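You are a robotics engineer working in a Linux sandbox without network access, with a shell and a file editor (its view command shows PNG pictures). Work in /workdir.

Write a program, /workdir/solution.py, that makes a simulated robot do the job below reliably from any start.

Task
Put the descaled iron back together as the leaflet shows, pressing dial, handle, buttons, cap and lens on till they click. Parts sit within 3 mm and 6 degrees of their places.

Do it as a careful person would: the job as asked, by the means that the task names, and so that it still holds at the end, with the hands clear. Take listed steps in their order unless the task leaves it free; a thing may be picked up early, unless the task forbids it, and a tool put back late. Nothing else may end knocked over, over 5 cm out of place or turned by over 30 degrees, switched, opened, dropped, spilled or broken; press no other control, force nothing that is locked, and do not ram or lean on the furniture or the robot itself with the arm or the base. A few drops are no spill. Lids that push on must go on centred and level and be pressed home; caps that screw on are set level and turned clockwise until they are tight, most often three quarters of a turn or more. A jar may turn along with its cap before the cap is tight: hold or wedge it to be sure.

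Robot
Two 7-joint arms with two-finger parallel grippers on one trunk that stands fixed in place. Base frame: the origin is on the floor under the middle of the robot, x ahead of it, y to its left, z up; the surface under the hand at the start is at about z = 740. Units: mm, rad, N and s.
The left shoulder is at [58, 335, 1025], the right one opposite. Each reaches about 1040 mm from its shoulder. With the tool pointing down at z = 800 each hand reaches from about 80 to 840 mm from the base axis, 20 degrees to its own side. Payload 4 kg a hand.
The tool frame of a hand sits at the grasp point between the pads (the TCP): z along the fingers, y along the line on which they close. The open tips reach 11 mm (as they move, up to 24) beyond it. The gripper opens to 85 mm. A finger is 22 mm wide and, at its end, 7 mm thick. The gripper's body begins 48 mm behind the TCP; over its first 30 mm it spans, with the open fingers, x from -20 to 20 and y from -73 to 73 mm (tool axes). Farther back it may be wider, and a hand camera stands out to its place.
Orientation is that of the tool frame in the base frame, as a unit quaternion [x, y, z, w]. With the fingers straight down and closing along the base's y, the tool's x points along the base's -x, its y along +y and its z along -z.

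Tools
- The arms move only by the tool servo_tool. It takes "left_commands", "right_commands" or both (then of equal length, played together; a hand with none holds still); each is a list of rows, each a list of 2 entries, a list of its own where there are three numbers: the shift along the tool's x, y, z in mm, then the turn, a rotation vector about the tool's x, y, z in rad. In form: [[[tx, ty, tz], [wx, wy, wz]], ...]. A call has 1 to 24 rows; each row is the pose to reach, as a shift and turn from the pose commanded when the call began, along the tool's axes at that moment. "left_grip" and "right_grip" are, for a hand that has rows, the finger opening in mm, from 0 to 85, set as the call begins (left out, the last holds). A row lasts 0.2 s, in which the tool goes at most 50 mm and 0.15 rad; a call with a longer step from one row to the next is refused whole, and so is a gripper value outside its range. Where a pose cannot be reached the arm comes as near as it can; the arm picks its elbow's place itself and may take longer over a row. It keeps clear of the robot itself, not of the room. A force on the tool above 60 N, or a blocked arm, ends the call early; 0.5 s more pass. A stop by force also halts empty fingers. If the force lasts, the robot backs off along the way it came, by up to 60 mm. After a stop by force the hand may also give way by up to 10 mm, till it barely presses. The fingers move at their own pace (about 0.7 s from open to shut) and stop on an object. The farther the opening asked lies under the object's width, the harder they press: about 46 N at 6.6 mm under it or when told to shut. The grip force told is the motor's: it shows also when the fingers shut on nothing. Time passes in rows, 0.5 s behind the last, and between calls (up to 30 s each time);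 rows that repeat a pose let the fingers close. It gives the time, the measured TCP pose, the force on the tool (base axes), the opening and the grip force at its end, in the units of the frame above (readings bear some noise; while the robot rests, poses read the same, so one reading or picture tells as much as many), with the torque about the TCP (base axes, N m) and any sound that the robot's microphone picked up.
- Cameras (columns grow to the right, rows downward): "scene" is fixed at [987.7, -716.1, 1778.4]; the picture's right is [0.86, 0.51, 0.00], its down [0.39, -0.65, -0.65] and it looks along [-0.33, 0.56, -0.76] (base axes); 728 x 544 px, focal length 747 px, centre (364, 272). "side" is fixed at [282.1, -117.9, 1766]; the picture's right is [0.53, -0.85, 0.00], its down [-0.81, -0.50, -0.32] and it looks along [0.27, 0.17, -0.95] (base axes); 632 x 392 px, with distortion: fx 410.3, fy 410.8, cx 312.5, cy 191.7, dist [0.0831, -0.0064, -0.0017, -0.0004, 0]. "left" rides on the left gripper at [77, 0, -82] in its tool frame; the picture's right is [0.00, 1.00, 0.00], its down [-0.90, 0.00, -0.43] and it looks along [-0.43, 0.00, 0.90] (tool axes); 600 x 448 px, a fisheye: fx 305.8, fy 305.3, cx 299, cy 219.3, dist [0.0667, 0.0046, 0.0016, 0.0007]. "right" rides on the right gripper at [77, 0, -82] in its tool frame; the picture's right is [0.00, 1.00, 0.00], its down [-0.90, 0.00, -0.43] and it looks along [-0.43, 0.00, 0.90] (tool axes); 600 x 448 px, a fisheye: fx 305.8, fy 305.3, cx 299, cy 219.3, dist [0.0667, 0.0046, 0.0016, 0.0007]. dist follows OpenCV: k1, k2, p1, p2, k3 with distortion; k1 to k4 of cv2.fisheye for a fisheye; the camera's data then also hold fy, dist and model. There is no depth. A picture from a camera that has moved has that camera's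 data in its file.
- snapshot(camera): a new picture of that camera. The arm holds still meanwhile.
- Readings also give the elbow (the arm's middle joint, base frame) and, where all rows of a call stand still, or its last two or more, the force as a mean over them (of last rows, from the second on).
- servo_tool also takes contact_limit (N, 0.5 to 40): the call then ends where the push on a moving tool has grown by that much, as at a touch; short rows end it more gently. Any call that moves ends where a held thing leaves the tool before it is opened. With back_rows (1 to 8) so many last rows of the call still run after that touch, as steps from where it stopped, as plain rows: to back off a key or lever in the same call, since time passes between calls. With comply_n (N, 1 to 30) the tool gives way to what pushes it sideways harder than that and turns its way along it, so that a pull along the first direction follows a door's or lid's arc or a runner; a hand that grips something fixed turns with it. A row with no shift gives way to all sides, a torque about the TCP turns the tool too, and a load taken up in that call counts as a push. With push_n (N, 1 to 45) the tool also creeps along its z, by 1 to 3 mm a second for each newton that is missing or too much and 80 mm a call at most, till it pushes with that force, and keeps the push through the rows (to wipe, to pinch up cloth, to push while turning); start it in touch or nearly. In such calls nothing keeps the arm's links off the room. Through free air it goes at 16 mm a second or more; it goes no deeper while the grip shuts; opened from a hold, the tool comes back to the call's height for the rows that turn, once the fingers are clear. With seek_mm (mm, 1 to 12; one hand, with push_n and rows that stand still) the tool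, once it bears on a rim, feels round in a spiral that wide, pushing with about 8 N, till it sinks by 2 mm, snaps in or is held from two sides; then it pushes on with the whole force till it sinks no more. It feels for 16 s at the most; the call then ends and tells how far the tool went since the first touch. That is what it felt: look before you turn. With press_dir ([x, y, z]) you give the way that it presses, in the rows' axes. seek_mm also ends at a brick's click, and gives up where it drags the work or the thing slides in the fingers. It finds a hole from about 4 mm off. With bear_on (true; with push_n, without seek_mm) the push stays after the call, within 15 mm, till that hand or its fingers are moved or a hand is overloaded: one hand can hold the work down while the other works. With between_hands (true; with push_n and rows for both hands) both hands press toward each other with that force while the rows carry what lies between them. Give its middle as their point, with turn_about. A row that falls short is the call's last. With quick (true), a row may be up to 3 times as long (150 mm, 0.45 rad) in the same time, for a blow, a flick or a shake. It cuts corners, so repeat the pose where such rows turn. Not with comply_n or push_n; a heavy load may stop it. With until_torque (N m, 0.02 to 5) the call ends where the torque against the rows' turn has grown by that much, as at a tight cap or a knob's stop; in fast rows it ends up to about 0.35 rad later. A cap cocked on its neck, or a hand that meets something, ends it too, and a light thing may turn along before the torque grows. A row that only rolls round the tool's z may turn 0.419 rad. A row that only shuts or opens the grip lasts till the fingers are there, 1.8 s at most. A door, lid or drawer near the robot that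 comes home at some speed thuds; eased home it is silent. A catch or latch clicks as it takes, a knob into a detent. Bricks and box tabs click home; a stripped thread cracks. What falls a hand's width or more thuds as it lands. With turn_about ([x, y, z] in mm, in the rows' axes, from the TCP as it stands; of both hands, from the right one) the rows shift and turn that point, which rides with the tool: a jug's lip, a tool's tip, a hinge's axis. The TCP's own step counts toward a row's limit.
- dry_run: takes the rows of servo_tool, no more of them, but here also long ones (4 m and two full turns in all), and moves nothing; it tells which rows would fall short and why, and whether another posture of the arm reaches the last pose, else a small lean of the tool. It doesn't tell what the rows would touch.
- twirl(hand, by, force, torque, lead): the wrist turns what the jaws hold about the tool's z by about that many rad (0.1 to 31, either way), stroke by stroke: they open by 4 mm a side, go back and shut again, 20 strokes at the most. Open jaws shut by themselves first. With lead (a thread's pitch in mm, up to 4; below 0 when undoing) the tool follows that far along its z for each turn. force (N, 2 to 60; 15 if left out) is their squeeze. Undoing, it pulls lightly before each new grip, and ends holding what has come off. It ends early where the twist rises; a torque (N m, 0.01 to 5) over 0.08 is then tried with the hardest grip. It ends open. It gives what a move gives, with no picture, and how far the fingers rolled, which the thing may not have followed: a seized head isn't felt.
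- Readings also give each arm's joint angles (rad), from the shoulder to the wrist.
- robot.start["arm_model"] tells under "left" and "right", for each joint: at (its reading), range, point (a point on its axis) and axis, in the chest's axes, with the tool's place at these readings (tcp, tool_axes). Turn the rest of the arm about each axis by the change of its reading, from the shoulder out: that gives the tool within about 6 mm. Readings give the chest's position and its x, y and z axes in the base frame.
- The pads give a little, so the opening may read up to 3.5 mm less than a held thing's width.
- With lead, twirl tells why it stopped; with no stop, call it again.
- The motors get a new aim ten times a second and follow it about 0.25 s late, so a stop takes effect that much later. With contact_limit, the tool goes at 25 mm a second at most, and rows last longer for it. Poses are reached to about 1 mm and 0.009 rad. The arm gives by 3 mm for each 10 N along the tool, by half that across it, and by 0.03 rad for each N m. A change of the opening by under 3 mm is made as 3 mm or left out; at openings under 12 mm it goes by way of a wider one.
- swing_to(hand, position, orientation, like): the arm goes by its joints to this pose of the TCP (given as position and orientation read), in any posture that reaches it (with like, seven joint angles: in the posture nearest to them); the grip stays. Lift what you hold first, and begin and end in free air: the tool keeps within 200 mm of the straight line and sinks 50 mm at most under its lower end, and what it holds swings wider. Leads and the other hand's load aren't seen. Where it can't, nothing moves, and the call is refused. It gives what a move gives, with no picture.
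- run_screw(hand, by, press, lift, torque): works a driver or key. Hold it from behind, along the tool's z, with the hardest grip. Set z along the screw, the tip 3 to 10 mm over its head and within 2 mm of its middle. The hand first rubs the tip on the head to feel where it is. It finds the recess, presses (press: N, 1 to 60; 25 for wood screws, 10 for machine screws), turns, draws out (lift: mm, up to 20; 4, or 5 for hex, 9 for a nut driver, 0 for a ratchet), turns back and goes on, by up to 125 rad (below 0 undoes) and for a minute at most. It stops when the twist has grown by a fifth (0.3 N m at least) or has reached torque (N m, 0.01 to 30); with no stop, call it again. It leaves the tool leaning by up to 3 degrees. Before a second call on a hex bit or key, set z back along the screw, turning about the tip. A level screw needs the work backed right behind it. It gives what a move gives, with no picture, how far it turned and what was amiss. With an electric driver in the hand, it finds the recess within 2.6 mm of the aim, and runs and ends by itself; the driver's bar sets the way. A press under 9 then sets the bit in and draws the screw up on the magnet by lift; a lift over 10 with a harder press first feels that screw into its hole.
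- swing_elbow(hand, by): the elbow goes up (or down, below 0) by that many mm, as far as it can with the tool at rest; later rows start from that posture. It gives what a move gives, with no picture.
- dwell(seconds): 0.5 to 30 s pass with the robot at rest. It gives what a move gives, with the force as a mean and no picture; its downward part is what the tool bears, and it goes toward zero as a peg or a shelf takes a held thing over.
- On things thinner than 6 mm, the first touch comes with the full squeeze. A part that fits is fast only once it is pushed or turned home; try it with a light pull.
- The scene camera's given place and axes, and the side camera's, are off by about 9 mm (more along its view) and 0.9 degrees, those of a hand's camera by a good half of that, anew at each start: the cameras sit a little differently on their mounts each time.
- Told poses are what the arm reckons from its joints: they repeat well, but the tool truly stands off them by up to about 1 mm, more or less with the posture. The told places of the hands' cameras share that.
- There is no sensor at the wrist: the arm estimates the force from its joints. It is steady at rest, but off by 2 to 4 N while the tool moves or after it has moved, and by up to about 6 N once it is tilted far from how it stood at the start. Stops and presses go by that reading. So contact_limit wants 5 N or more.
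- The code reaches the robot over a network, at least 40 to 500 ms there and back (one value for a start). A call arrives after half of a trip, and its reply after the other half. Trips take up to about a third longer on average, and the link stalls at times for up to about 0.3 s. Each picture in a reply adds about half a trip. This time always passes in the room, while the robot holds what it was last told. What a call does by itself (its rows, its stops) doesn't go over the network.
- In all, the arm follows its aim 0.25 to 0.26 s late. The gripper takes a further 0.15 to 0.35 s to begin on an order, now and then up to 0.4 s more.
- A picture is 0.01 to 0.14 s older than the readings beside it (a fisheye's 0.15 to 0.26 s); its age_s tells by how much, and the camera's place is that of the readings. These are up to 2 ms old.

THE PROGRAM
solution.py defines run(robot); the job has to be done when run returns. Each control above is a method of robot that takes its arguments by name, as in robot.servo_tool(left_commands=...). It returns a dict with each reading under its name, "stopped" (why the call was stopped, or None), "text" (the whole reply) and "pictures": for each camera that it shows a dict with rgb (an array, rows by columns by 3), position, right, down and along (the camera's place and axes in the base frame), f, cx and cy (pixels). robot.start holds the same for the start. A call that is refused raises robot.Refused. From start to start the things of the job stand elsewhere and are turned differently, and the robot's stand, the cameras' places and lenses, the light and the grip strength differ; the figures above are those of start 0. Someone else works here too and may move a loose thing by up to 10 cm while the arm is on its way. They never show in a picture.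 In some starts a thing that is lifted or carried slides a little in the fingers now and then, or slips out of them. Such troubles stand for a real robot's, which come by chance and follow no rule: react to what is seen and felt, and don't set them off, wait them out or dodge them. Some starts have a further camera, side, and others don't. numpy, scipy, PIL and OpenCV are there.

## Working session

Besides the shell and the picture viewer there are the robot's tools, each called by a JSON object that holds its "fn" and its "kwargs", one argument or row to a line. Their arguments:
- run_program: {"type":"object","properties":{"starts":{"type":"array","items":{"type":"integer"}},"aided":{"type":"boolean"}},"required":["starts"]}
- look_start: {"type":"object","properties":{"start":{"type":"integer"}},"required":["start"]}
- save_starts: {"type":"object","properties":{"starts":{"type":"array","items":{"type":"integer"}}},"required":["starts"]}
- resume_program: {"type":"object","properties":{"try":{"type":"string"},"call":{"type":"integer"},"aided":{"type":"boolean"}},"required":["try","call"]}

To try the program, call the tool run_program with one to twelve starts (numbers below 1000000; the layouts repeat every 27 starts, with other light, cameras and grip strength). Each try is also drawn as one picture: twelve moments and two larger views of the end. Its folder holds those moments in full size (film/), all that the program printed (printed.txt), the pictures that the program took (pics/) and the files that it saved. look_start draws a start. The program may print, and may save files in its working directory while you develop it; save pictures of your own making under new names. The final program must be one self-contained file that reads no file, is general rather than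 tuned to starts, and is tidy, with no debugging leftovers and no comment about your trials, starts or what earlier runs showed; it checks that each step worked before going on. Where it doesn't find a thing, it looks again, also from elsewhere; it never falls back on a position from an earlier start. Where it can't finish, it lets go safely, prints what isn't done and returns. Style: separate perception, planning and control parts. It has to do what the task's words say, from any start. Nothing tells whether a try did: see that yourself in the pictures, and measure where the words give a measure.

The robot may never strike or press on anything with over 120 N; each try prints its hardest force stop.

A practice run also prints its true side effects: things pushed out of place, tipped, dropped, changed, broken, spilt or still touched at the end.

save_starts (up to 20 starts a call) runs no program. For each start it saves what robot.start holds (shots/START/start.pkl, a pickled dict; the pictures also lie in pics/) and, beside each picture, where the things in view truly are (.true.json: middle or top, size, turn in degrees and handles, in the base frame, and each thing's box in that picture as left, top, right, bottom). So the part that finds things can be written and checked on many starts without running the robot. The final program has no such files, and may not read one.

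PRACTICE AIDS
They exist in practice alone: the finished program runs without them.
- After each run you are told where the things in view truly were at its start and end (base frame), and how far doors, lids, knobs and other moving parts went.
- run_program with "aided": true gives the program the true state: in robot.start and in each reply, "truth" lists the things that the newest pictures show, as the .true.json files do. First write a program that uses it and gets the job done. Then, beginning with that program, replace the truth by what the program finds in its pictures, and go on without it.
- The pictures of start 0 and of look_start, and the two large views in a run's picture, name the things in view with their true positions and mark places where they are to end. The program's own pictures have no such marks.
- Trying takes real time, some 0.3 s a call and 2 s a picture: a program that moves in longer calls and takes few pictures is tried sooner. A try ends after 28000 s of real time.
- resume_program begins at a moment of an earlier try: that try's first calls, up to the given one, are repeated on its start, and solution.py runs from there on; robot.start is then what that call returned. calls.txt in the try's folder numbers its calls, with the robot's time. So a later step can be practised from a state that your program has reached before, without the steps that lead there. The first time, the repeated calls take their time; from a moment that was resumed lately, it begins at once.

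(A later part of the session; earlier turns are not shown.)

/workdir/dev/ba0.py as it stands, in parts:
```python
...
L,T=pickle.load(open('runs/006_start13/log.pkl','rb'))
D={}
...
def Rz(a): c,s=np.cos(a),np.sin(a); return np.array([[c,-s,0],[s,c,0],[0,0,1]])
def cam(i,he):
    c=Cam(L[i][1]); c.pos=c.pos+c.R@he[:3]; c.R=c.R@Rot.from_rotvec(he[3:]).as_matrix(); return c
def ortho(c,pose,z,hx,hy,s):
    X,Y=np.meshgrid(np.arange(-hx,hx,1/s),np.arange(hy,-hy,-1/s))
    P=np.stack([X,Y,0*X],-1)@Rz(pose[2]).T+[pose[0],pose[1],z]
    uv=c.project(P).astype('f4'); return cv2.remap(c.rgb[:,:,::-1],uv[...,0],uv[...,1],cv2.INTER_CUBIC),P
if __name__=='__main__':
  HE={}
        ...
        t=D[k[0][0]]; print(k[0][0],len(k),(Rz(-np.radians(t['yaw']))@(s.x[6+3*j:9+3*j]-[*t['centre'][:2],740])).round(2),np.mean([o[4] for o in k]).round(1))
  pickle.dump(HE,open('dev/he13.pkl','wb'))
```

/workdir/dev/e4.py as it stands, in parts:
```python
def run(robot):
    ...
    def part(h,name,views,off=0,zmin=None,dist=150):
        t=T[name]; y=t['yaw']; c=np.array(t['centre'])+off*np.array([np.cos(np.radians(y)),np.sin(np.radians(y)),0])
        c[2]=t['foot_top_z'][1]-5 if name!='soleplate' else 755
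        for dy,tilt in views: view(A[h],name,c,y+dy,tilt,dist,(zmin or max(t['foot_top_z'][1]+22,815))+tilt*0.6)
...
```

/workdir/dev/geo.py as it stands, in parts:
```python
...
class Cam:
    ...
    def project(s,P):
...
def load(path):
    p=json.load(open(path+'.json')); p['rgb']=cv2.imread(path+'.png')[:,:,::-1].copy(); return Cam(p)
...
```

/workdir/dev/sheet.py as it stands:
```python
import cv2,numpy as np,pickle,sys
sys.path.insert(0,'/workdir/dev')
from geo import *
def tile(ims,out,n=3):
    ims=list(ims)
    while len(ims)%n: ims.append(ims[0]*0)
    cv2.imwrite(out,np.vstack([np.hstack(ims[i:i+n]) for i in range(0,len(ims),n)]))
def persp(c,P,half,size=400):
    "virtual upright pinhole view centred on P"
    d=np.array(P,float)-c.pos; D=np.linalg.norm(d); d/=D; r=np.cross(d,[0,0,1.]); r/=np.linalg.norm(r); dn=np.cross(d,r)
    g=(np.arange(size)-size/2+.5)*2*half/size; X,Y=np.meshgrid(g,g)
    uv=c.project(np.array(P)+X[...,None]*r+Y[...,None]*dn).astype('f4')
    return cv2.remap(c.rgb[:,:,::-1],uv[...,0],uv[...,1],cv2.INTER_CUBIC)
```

```bash
cd /workdir; cat > dev/o1.py <<'E'
import sys; sys.path.insert(0,'dev')
from ba0 import *
HE=pickle.load(open('dev/he13.pkl','rb'))
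def C(i): return cam(i,HE[L[i][5]])
def grid(im,hx,hy,s,st=10):
    im=im.copy(); o=im.copy()
    for x in range(-int(hx//st)*st,int(hx),st):
        cv2.line(o,(int((x+hx)*s),0),(int((x+hx)*s),9999),(255,0,0),1)
        if x%(2*st)==0: cv2.putText(im,str(x),(int((x+hx)*s)+1,12),0,0.4,(0,0,0),1); cv2.putText(o,str(x),(int((x+hx)*s)+1,12),0,0.4,(0,0,0),1)
    for y in range(-int(hy//st)*st,int(hy),st):
        cv2.line(o,(0,int((hy-y)*s)),(9999,int((hy-y)*s)),(255,0,0),1)
        if y%(2*st)==0: cv2.putText(im,str(y),(1,int((hy-y)*s)-1),0,0.4,(0,0,0),1); cv2.putText(o,str(y),(1,int((hy-y)*s)-1),0,0.4,(0,0,0),1)
    return cv2.addWeighted(im,0.7,o,0.3,0)
def pose(n,dx=0,dy=0,da=0):
    t=D[n]; a=np.radians(t['yaw']); p=Rz(a)@[dx,dy,0]; return [t['centre'][0]+p[0],t['centre'][1]+p[1],a+np.radians(da)]
if __name__=='__main__':
    ims=[grid(ortho(C(i),pose('skirt',0,-1,1.3),756.3,120,62,3.8)[0],120,62,3.8) for i in (1,3)]
    ims+=[grid(ortho(C(i),pose('soleplate'),754,120,62,3.8)[0],120,62,3.8) for i in (26,28)]
    ims+=[grid(ortho(C(i),pose('handle',0,.4,.9),764.4,120,62,3.8)[0],120,62,3.8) for i in (19,21)]
    tile(ims,'v/a.png',2)
    tile([persp(C(i),D[L[i][0]]['centre'],125,620)[130:490] for i in (4,5,22,23,24,29,30,31,48)],'v/b.png',3)
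E
python3 dev/o1.py
```

```text
(no output)
```

View /workdir/v/a.png

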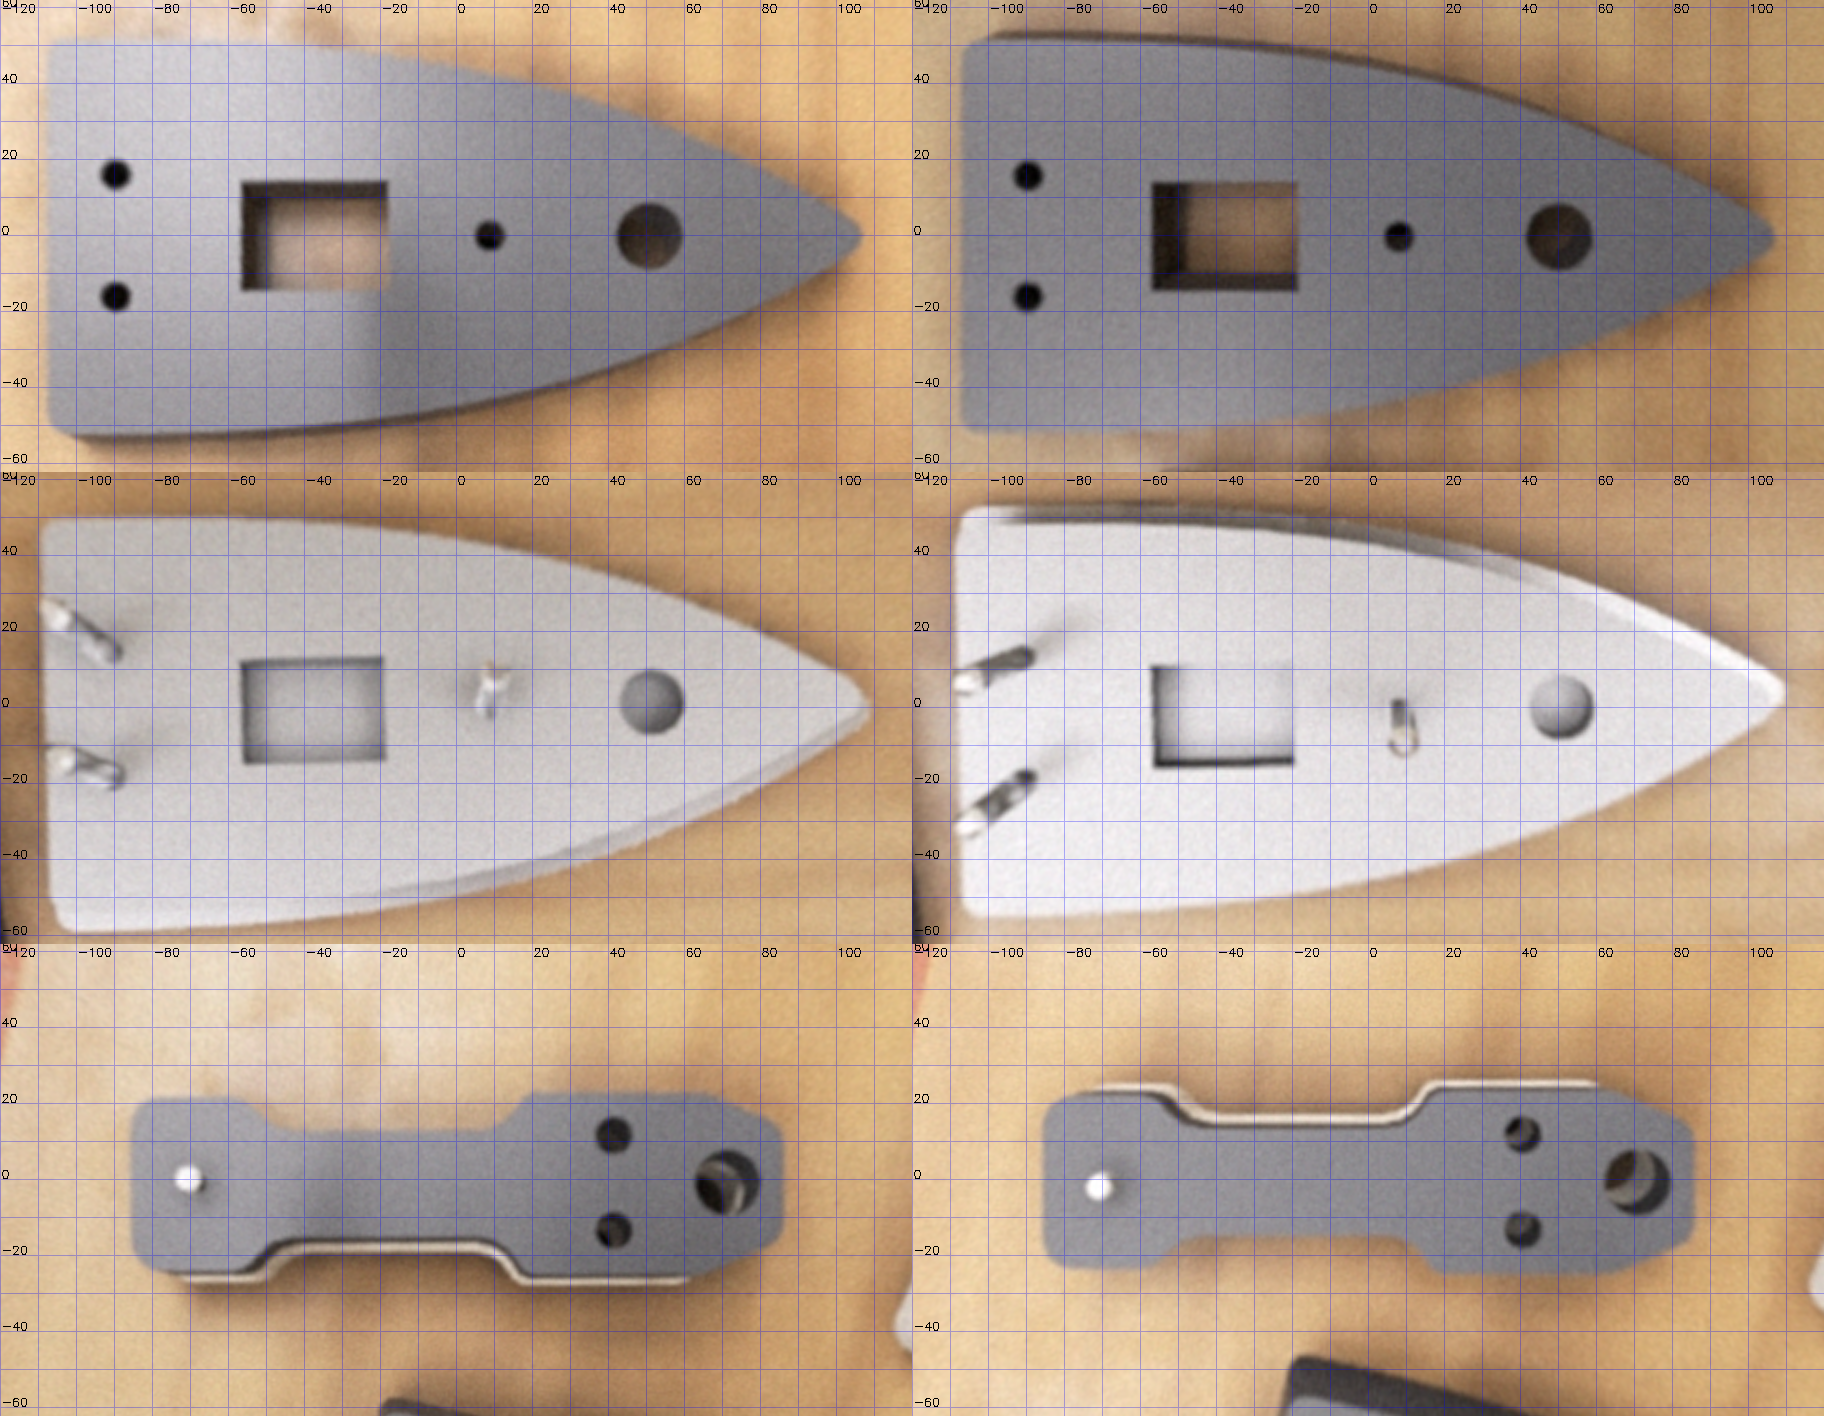

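View /workdir/v/b.png

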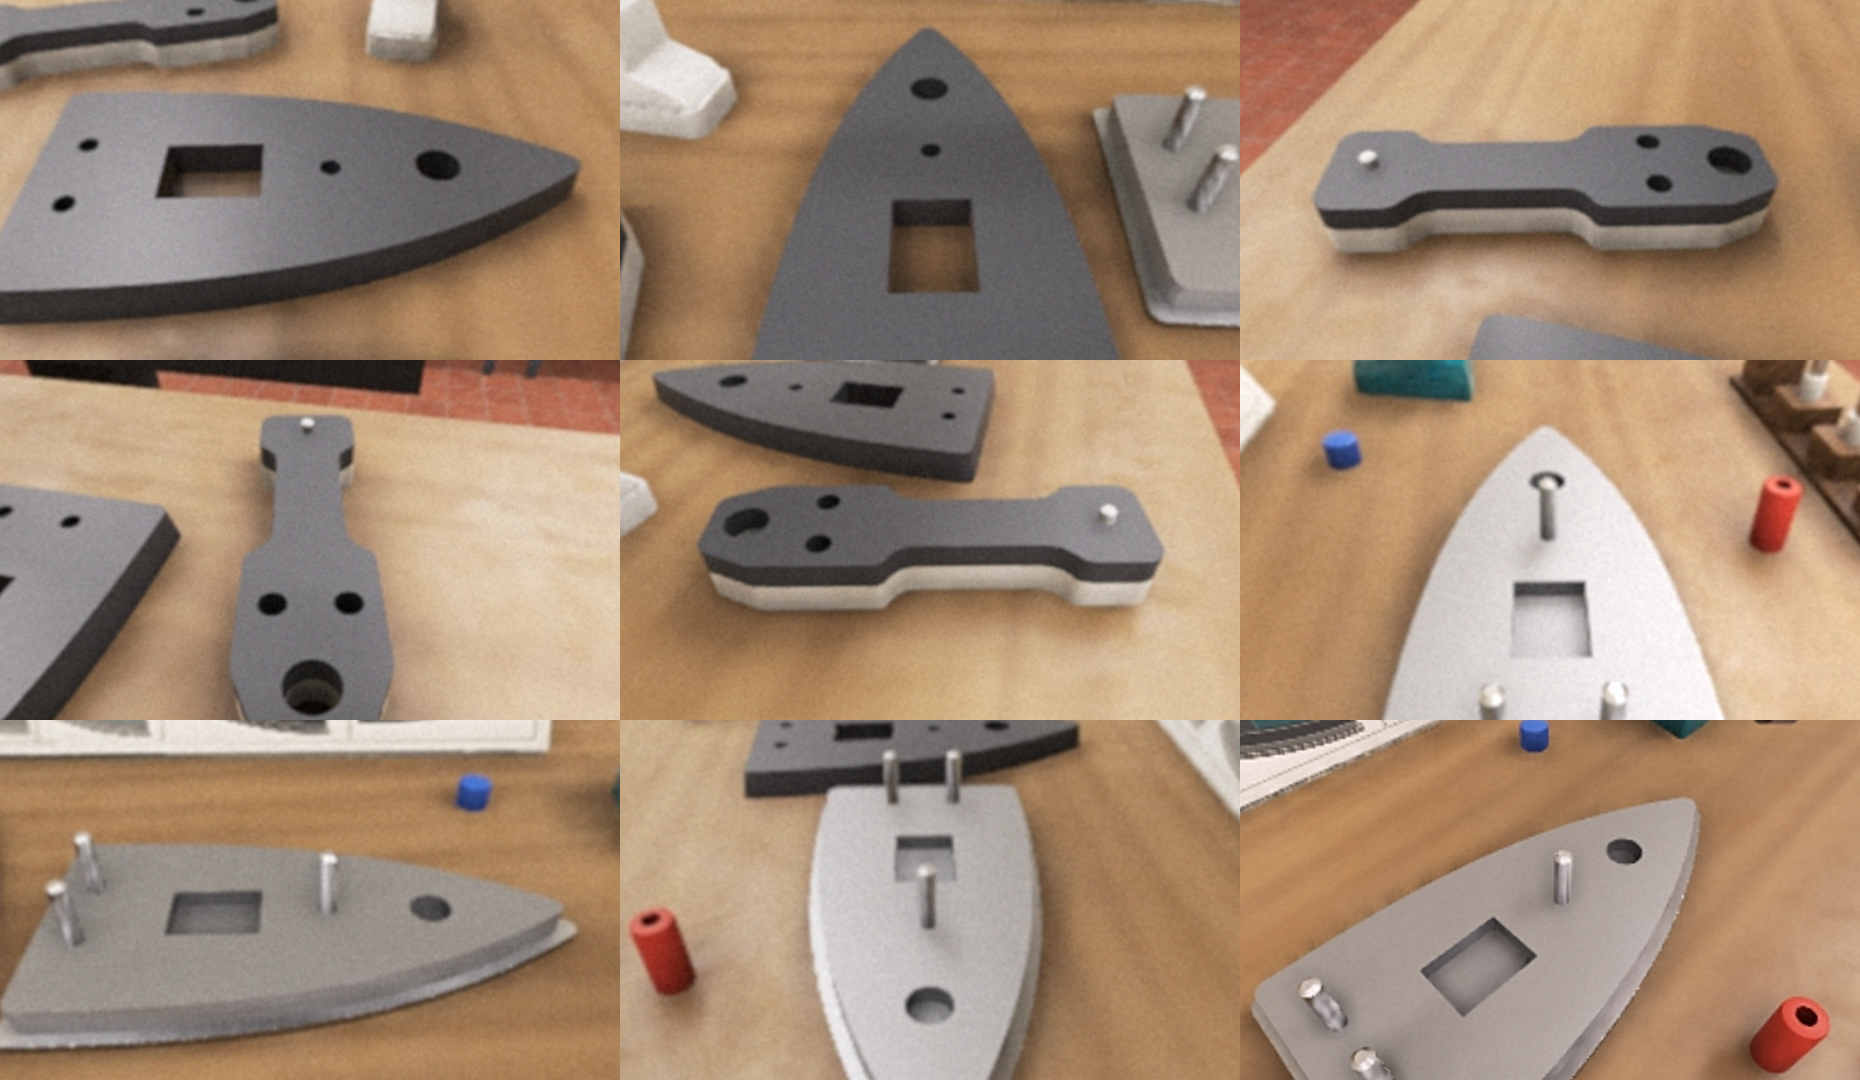

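```bash
cd /workdir; cat > dev/o2.py <<'E'
from o1 import *
def tool(i): return np.array(L[i][2]),Rot.from_quat(L[i][3]).as_matrix()
ims=[]
for i,tip in ((75,11),(78,22),(81,24),(9,11)):
    c=C(i); p,R=tool(i); w=float(L[i][0][4:]) if i>70 else 85.2
    print(i,((c.pos-p)@R).round(2))
    im=(255*(c.rgb[150:,:,::-1]/255.)**0.6).astype('u1'); im=cv2.resize(im,None,fx=1.55,fy=1.55,interpolation=cv2.INTER_CUBIC)
    for sy in (1,-1):
      for x in (-11,11):
        for y in (w/2,w/2+7):
          for z in (tip,tip-37.5):
            u=(c.project(p+R@[x,sy*y,z])-[0,150]+.5)*1.55-.5; cv2.circle(im,tuple(u.round().astype(int)),1,(0,0,255),-1)
    ims.append(im)
tile(ims,'v/a.png',2)
E
python3 dev/o2.py
```

```text
75 [ 65.14   0.51 -72.15]
78 [ 65.14   0.51 -72.15]
81 [ 65.14   0.51 -72.15]
9 [ 80.12  -0.86 -87.25]
```

View /workdir/v/a.png

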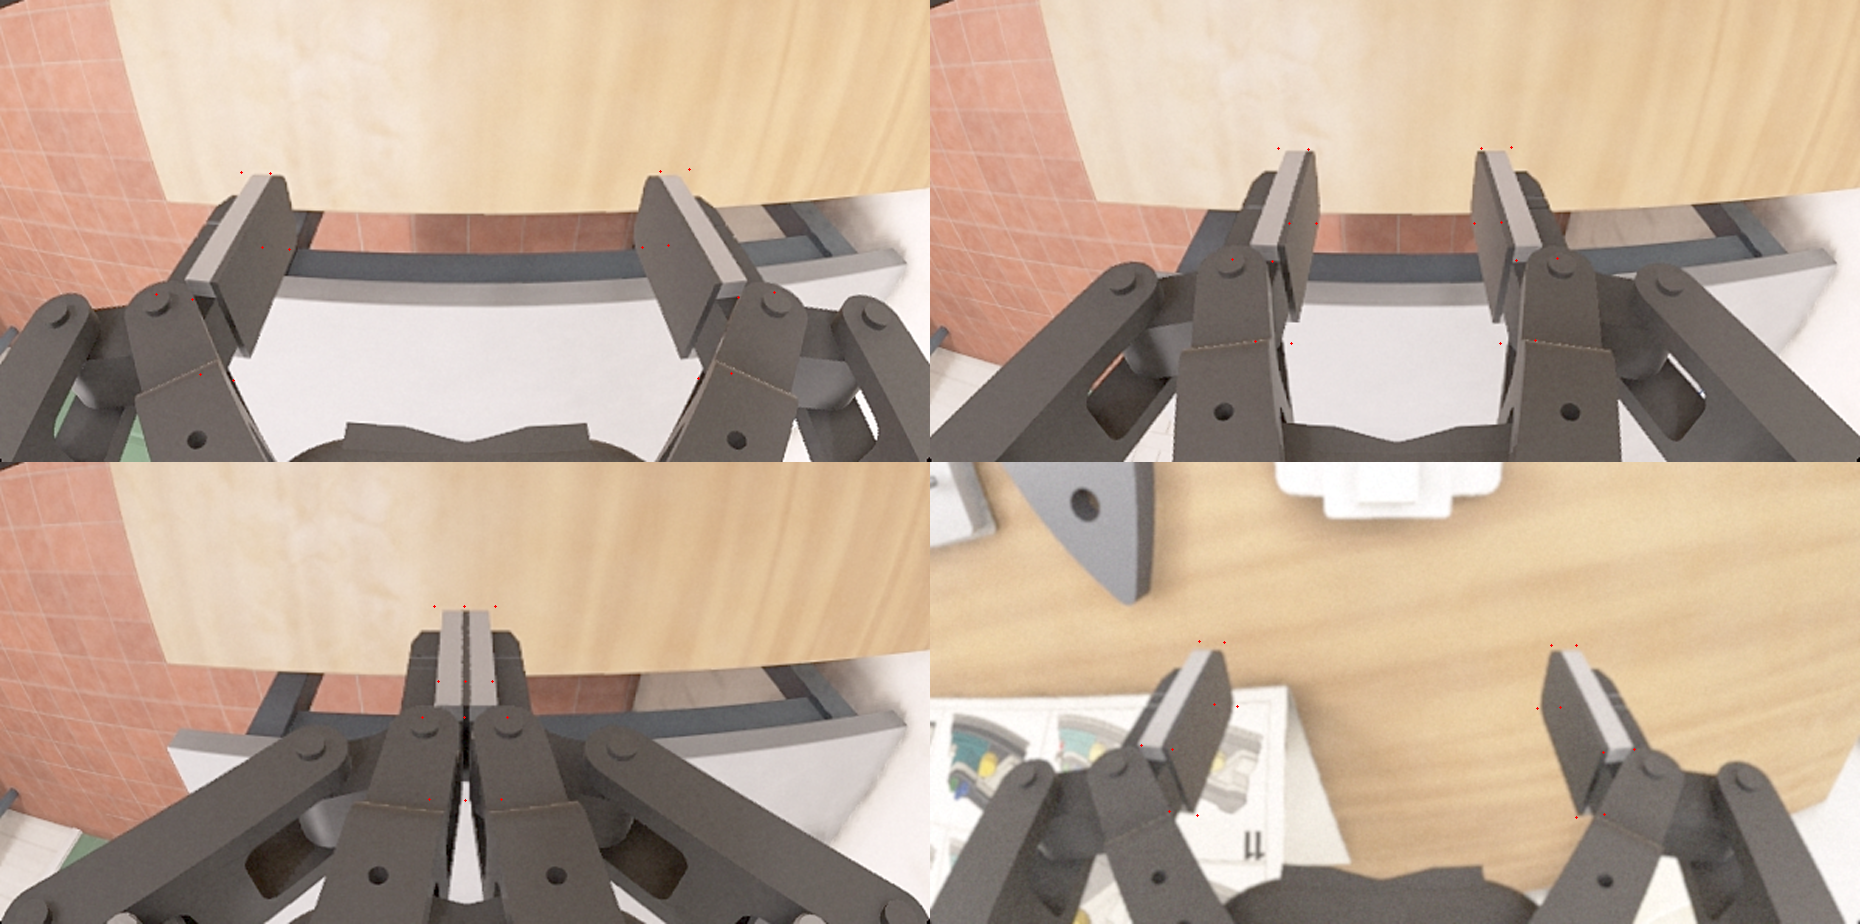

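```bash
cd /workdir; cat > dev/o3.py <<'E'
from o1 import *
for h in ('left','right'):
    A=[]
    for l in L:
        if l[5]!=h: continue
        c=Cam(l[1]); p=np.array(l[2]); R=Rot.from_quat(l[3]).as_matrix()
        A.append(np.r_[(c.pos-p)@R,np.degrees(Rot.from_matrix(R.T@c.R@(Ry:=Rot.from_euler('y',-25.5,degrees=True).as_matrix()@np.array([[0,-1,0],[1,0,0],[0,0,1]])).T).as_rotvec())])
    A=np.array(A); print(h,A.mean(0).round(2),A.std(0).round(2)); print(A[-9:].round(2))
print([l[2] for l in L[-7:]],[l[1]['position'] for l in L[-7:]])
E
python3 dev/o3.py
```

```text
left [ 7.679e+01  6.000e-02 -8.199e+01 -2.000e-02  2.000e-02 -1.000e-01] [0.52 0.52 0.28 0.06 0.05 0.04]
[[ 7.725e+01 -1.700e-01 -8.206e+01  1.100e-01  0.000e+00 -1.300e-01]
 [ 7.601e+01  7.000e-02 -8.165e+01 -3.000e-02 -0.000e+00 -1.600e-01]
 [ 7.707e+01  1.300e-01 -8.234e+01 -9.000e-02  2.000e-02 -7.000e-02]
 [ 7.601e+01  3.500e-01 -8.184e+01 -2.000e-02  1.000e-02 -1.800e-01]
 [ 7.662e+01 -7.700e-01 -8.202e+01 -8.000e-02  6.000e-02 -1.100e-01]
 [ 7.680e+01  6.800e-01 -8.231e+01 -8.000e-02  6.000e-02 -1.300e-01]
 [ 7.615e+01  7.200e-01 -8.195e+01 -1.000e-02  8.000e-02 -2.000e-02]
 [ 7.758e+01 -4.400e-01 -8.182e+01 -1.000e-02 -2.000e-02 -1.100e-01]
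 [ 7.695e+01  4.800e-01 -8.228e+01  6.000e-02  2.000e-02 -1.100e-01]]
right [ 7.657e+01  1.000e-01 -8.204e+01  0.000e+00  3.000e-02 -8.000e-02] [0.77 0.8  0.44 0.06 0.05 0.07]
[[ 7.646e+01  1.900e+00 -8.181e+01  2.200e-01 -2.000e-02  2.500e-01]
 [ 7.675e+01  1.480e+00 -8.237e+01  1.000e-01  1.000e-01 -5.000e-02]
 [ 7.582e+01  4.800e-01 -8.189e+01  2.000e-02  2.000e-02 -5.000e-02]
 [ 7.582e+01  4.800e-01 -8.189e+01  2.000e-02  2.000e-02 -5.000e-02]
 [ 7.582e+01  4.800e-01 -8.189e+01  2.000e-02  2.000e-02 -5.000e-02]
 [ 7.582e+01  4.800e-01 -8.189e+01  2.000e-02  3.000e-02 -5.000e-02]
 [ 7.582e+01  4.800e-01 -8.189e+01  2.000e-02  3.000e-02 -5.000e-02]
 [ 7.582e+01  4.800e-01 -8.189e+01  2.000e-02  3.000e-02 -5.000e-02]
 [ 7.582e+01  4.800e-01 -8.189e+01  2.000e-02  2.000e-02 -5.000e-02]]
[[560.3, -480.4, 930.0], [560.3, -480.4, 930.0], [560.3, -480.4, 930.0], [560.3, -480.4, 930.0], [560.3, -480.4, 930.0], [560.3, -480.4, 930.0], [560.3, -480.4, 930.0]] [array([ 560.9, -404.7, 1012. ]), array([ 560.9, -404.7, 1012. ]), array([ 560.9, -404.7, 1012. ]), array([ 560.9, -404.7, 1012. ]), array([ 560.9, -404.7, 1012. ]), array([ 560.9, -404.7, 1012. ]), array([ 560.9, -404.7, 1012. ])]
```

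```bash
cd /workdir; cat > dev/o3.py <<'E'
from o1 import *
M=Rot.from_euler('y',-25.5,degrees=True).as_matrix()@np.array([[0,-1,0],[1,0,0],[0,0,1]])
np.set_printoptions(suppress=True,linewidth=150)
for i,l in enumerate(L[:75]):
    if i<13 or 43<=i<62:
        c=Cam(l[1]); p=np.array(l[2]); R=c.R@M.T
        print(i,l[5],p,(c.pos-R@[77,0,-82]-p).round(1),l[4])
E
python3 dev/o3.py
```

```text
0 left [593.5 305.1 852.5] [-0.8 -0.  -0.1] [-0.38, 0.866, -0.792, 1.449, 0.654, 1.096, 2.608]
1 left [563.8 334.8 852.2] [-0.8 -0.   0.3] [-0.007, 0.66, 0.01, 1.58, -0.007, 0.904, 1.59]
2 left [534.7 305.5 852.3] [-0.8 -0.4  0.2] [0.065, 0.607, 0.024, 1.688, -0.019, 0.848, -0.037]
3 left [564.6 276.1 853. ] [-0.3 -0.4 -0.1] [0.099, 0.667, -0.009, 1.567, 0.009, 0.909, -1.682]
4 left [564.2 280.9 855.2] [-0.9 -0.4 -0.4] [0.377, 0.791, -0.01, 1.459, 0.538, 1.162, 0.908]
5 left [538.6 305.4 854.2] [-0.  -0.1  0.2] [-0.279, 0.506, -0.469, 2.211, 1.813, 0.271, 1.314]
6 left [495.  305.9 906.2] [-0.5 -0.4 -0.3] [0.051, 0.286, -0.024, 2.112, 0.084, 0.401, -0.148]
7 left [564.4 375.4 906.4] [-0.7 -0.7 -0.1] [-0.281, 0.654, 0.019, 1.457, -0.377, 1.162, 2.049]
8 left [563.8 237.  906.6] [-0.4 -0.3 -0. ] [0.394, 0.688, 0.037, 1.388, 0.323, 1.215, -2.07]
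9 left [665.1 443.3 863.3] [-0.5  0.1  0.1] [-0.183, 0.881, 0.009, 1.08, -0.007, 1.18, -2.742]
10 left [634.3 490.6 863.6] [-0.9 -0.2 -0.2] [-0.295, 0.838, -0.042, 1.171, 0.033, 1.134, 2.033]
11 left [587.1 460.8 862.6] [-0.7 -0.3  0.3] [-0.241, 0.721, 0.009, 1.415, -0.009, 1.007, 0.457]
12 left [618.1 413.1 862.7] [-0.3 -0.1 -0.1] [-0.124, 0.764, 0.042, 1.326, -0.026, 1.051, -1.197]
43 right [550.1  90.6 861.7] [ 0.7 -1.   0.4] [0.693, 0.963, -0.03, 0.911, 0.021, 1.267, 0.784]
44 right [580.1 116.9 862. ] [ 0.5 -0.6  0.4] [0.691, 1.096, -0.058, 0.623, 0.049, 1.419, 2.342]
45 right [553.6 146.9 862.4] [ 0.1 -1.  -0.4] [0.775, 1.101, 0.037, 0.606, -0.033, 1.436, -2.391]
46 right [523.9 121.1 862.9] [ 0.1 -1.  -0.7] [0.763, 0.967, -0.012, 0.901, 0.005, 1.274, -0.836]
47 right [548.1  55.5 849.7] [ 0.6 -1.  -0.1] [0.494, 0.791, -0.056, 1.395, -0.356, 0.785, 1.208]
48 right [532.5 140.9 876.4] [ 0.8 -1.   0.1] [0.976, 1.117, 0.01, 0.62, 0.412, 1.525, 1.276]
49 right [529.4  99.8 876.3] [ 0.6 -0.6  0.1] [0.489, 0.719, -0.424, 1.566, 0.604, 0.531, 2.628]
50 right [ 604.6 -148.2  852. ] [ 0.5 -1.1  0.2] [0.328, 0.799, 0.012, 1.295, -0.007, 1.049, 0.99]
51 right [ 653.  -121.4  852.4] [ 0.4 -0.7 -0. ] [0.332, 0.929, -0.012, 1.018, 0.009, 1.197, 2.539]
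52 right [624.3 -73.  852. ] [ 0.5 -1.   0.3] [0.428, 0.906, 0.005, 1.065, -0.002, 1.173, -2.264]
53 right [ 577.  -101.1  851.4] [ 0.6 -1.2  0.4] [0.407, 0.784, -0.009, 1.328, 0.0, 1.033, -0.668]
54 right [ 611.5 -110.   863.9] [ 0.8 -1.  -0.2] [0.661, 0.665, 0.075, 1.77, 0.993, 0.499, 1.426]
55 right [ 614.3 -113.9  862.1] [ 0.3 -0.9  0.7] [0.061, 0.745, -0.037, 1.6, -0.852, 0.764, -1.293]
56 right [ 621.9 -124.   862.1] [ 0.9 -1.1 -0.1] [0.518, 0.845, -0.016, 1.229, 0.403, 1.105, 1.375]
57 right [ 628.6 -103.   862. ] [ 0.8 -0.7  0.1] [0.609, 0.703, 0.431, 1.592, -0.616, 0.625, -2.478]
58 right [ 445.1 -213.5  816.2] [ 0.7 -1.  -0.1] [0.298, 0.553, 0.012, 1.976, -0.01, 0.611, 0.948]
59 right [ 501.3 -187.4  816.6] [ 0.7 -0.9  0.3] [0.29, 0.649, -0.03, 1.761, 0.028, 0.733, 2.456]
60 right [ 475.3 -130.6  816.6] [ 0.2 -0.9  0.3] [0.475, 0.644, 0.044, 1.773, -0.04, 0.73, -2.334]
61 right [ 416.9 -157.1  816.7] [ 0.6 -1.2  0.1] [0.426, 0.546, -0.024, 1.99, 0.012, 0.609, -0.801]
```

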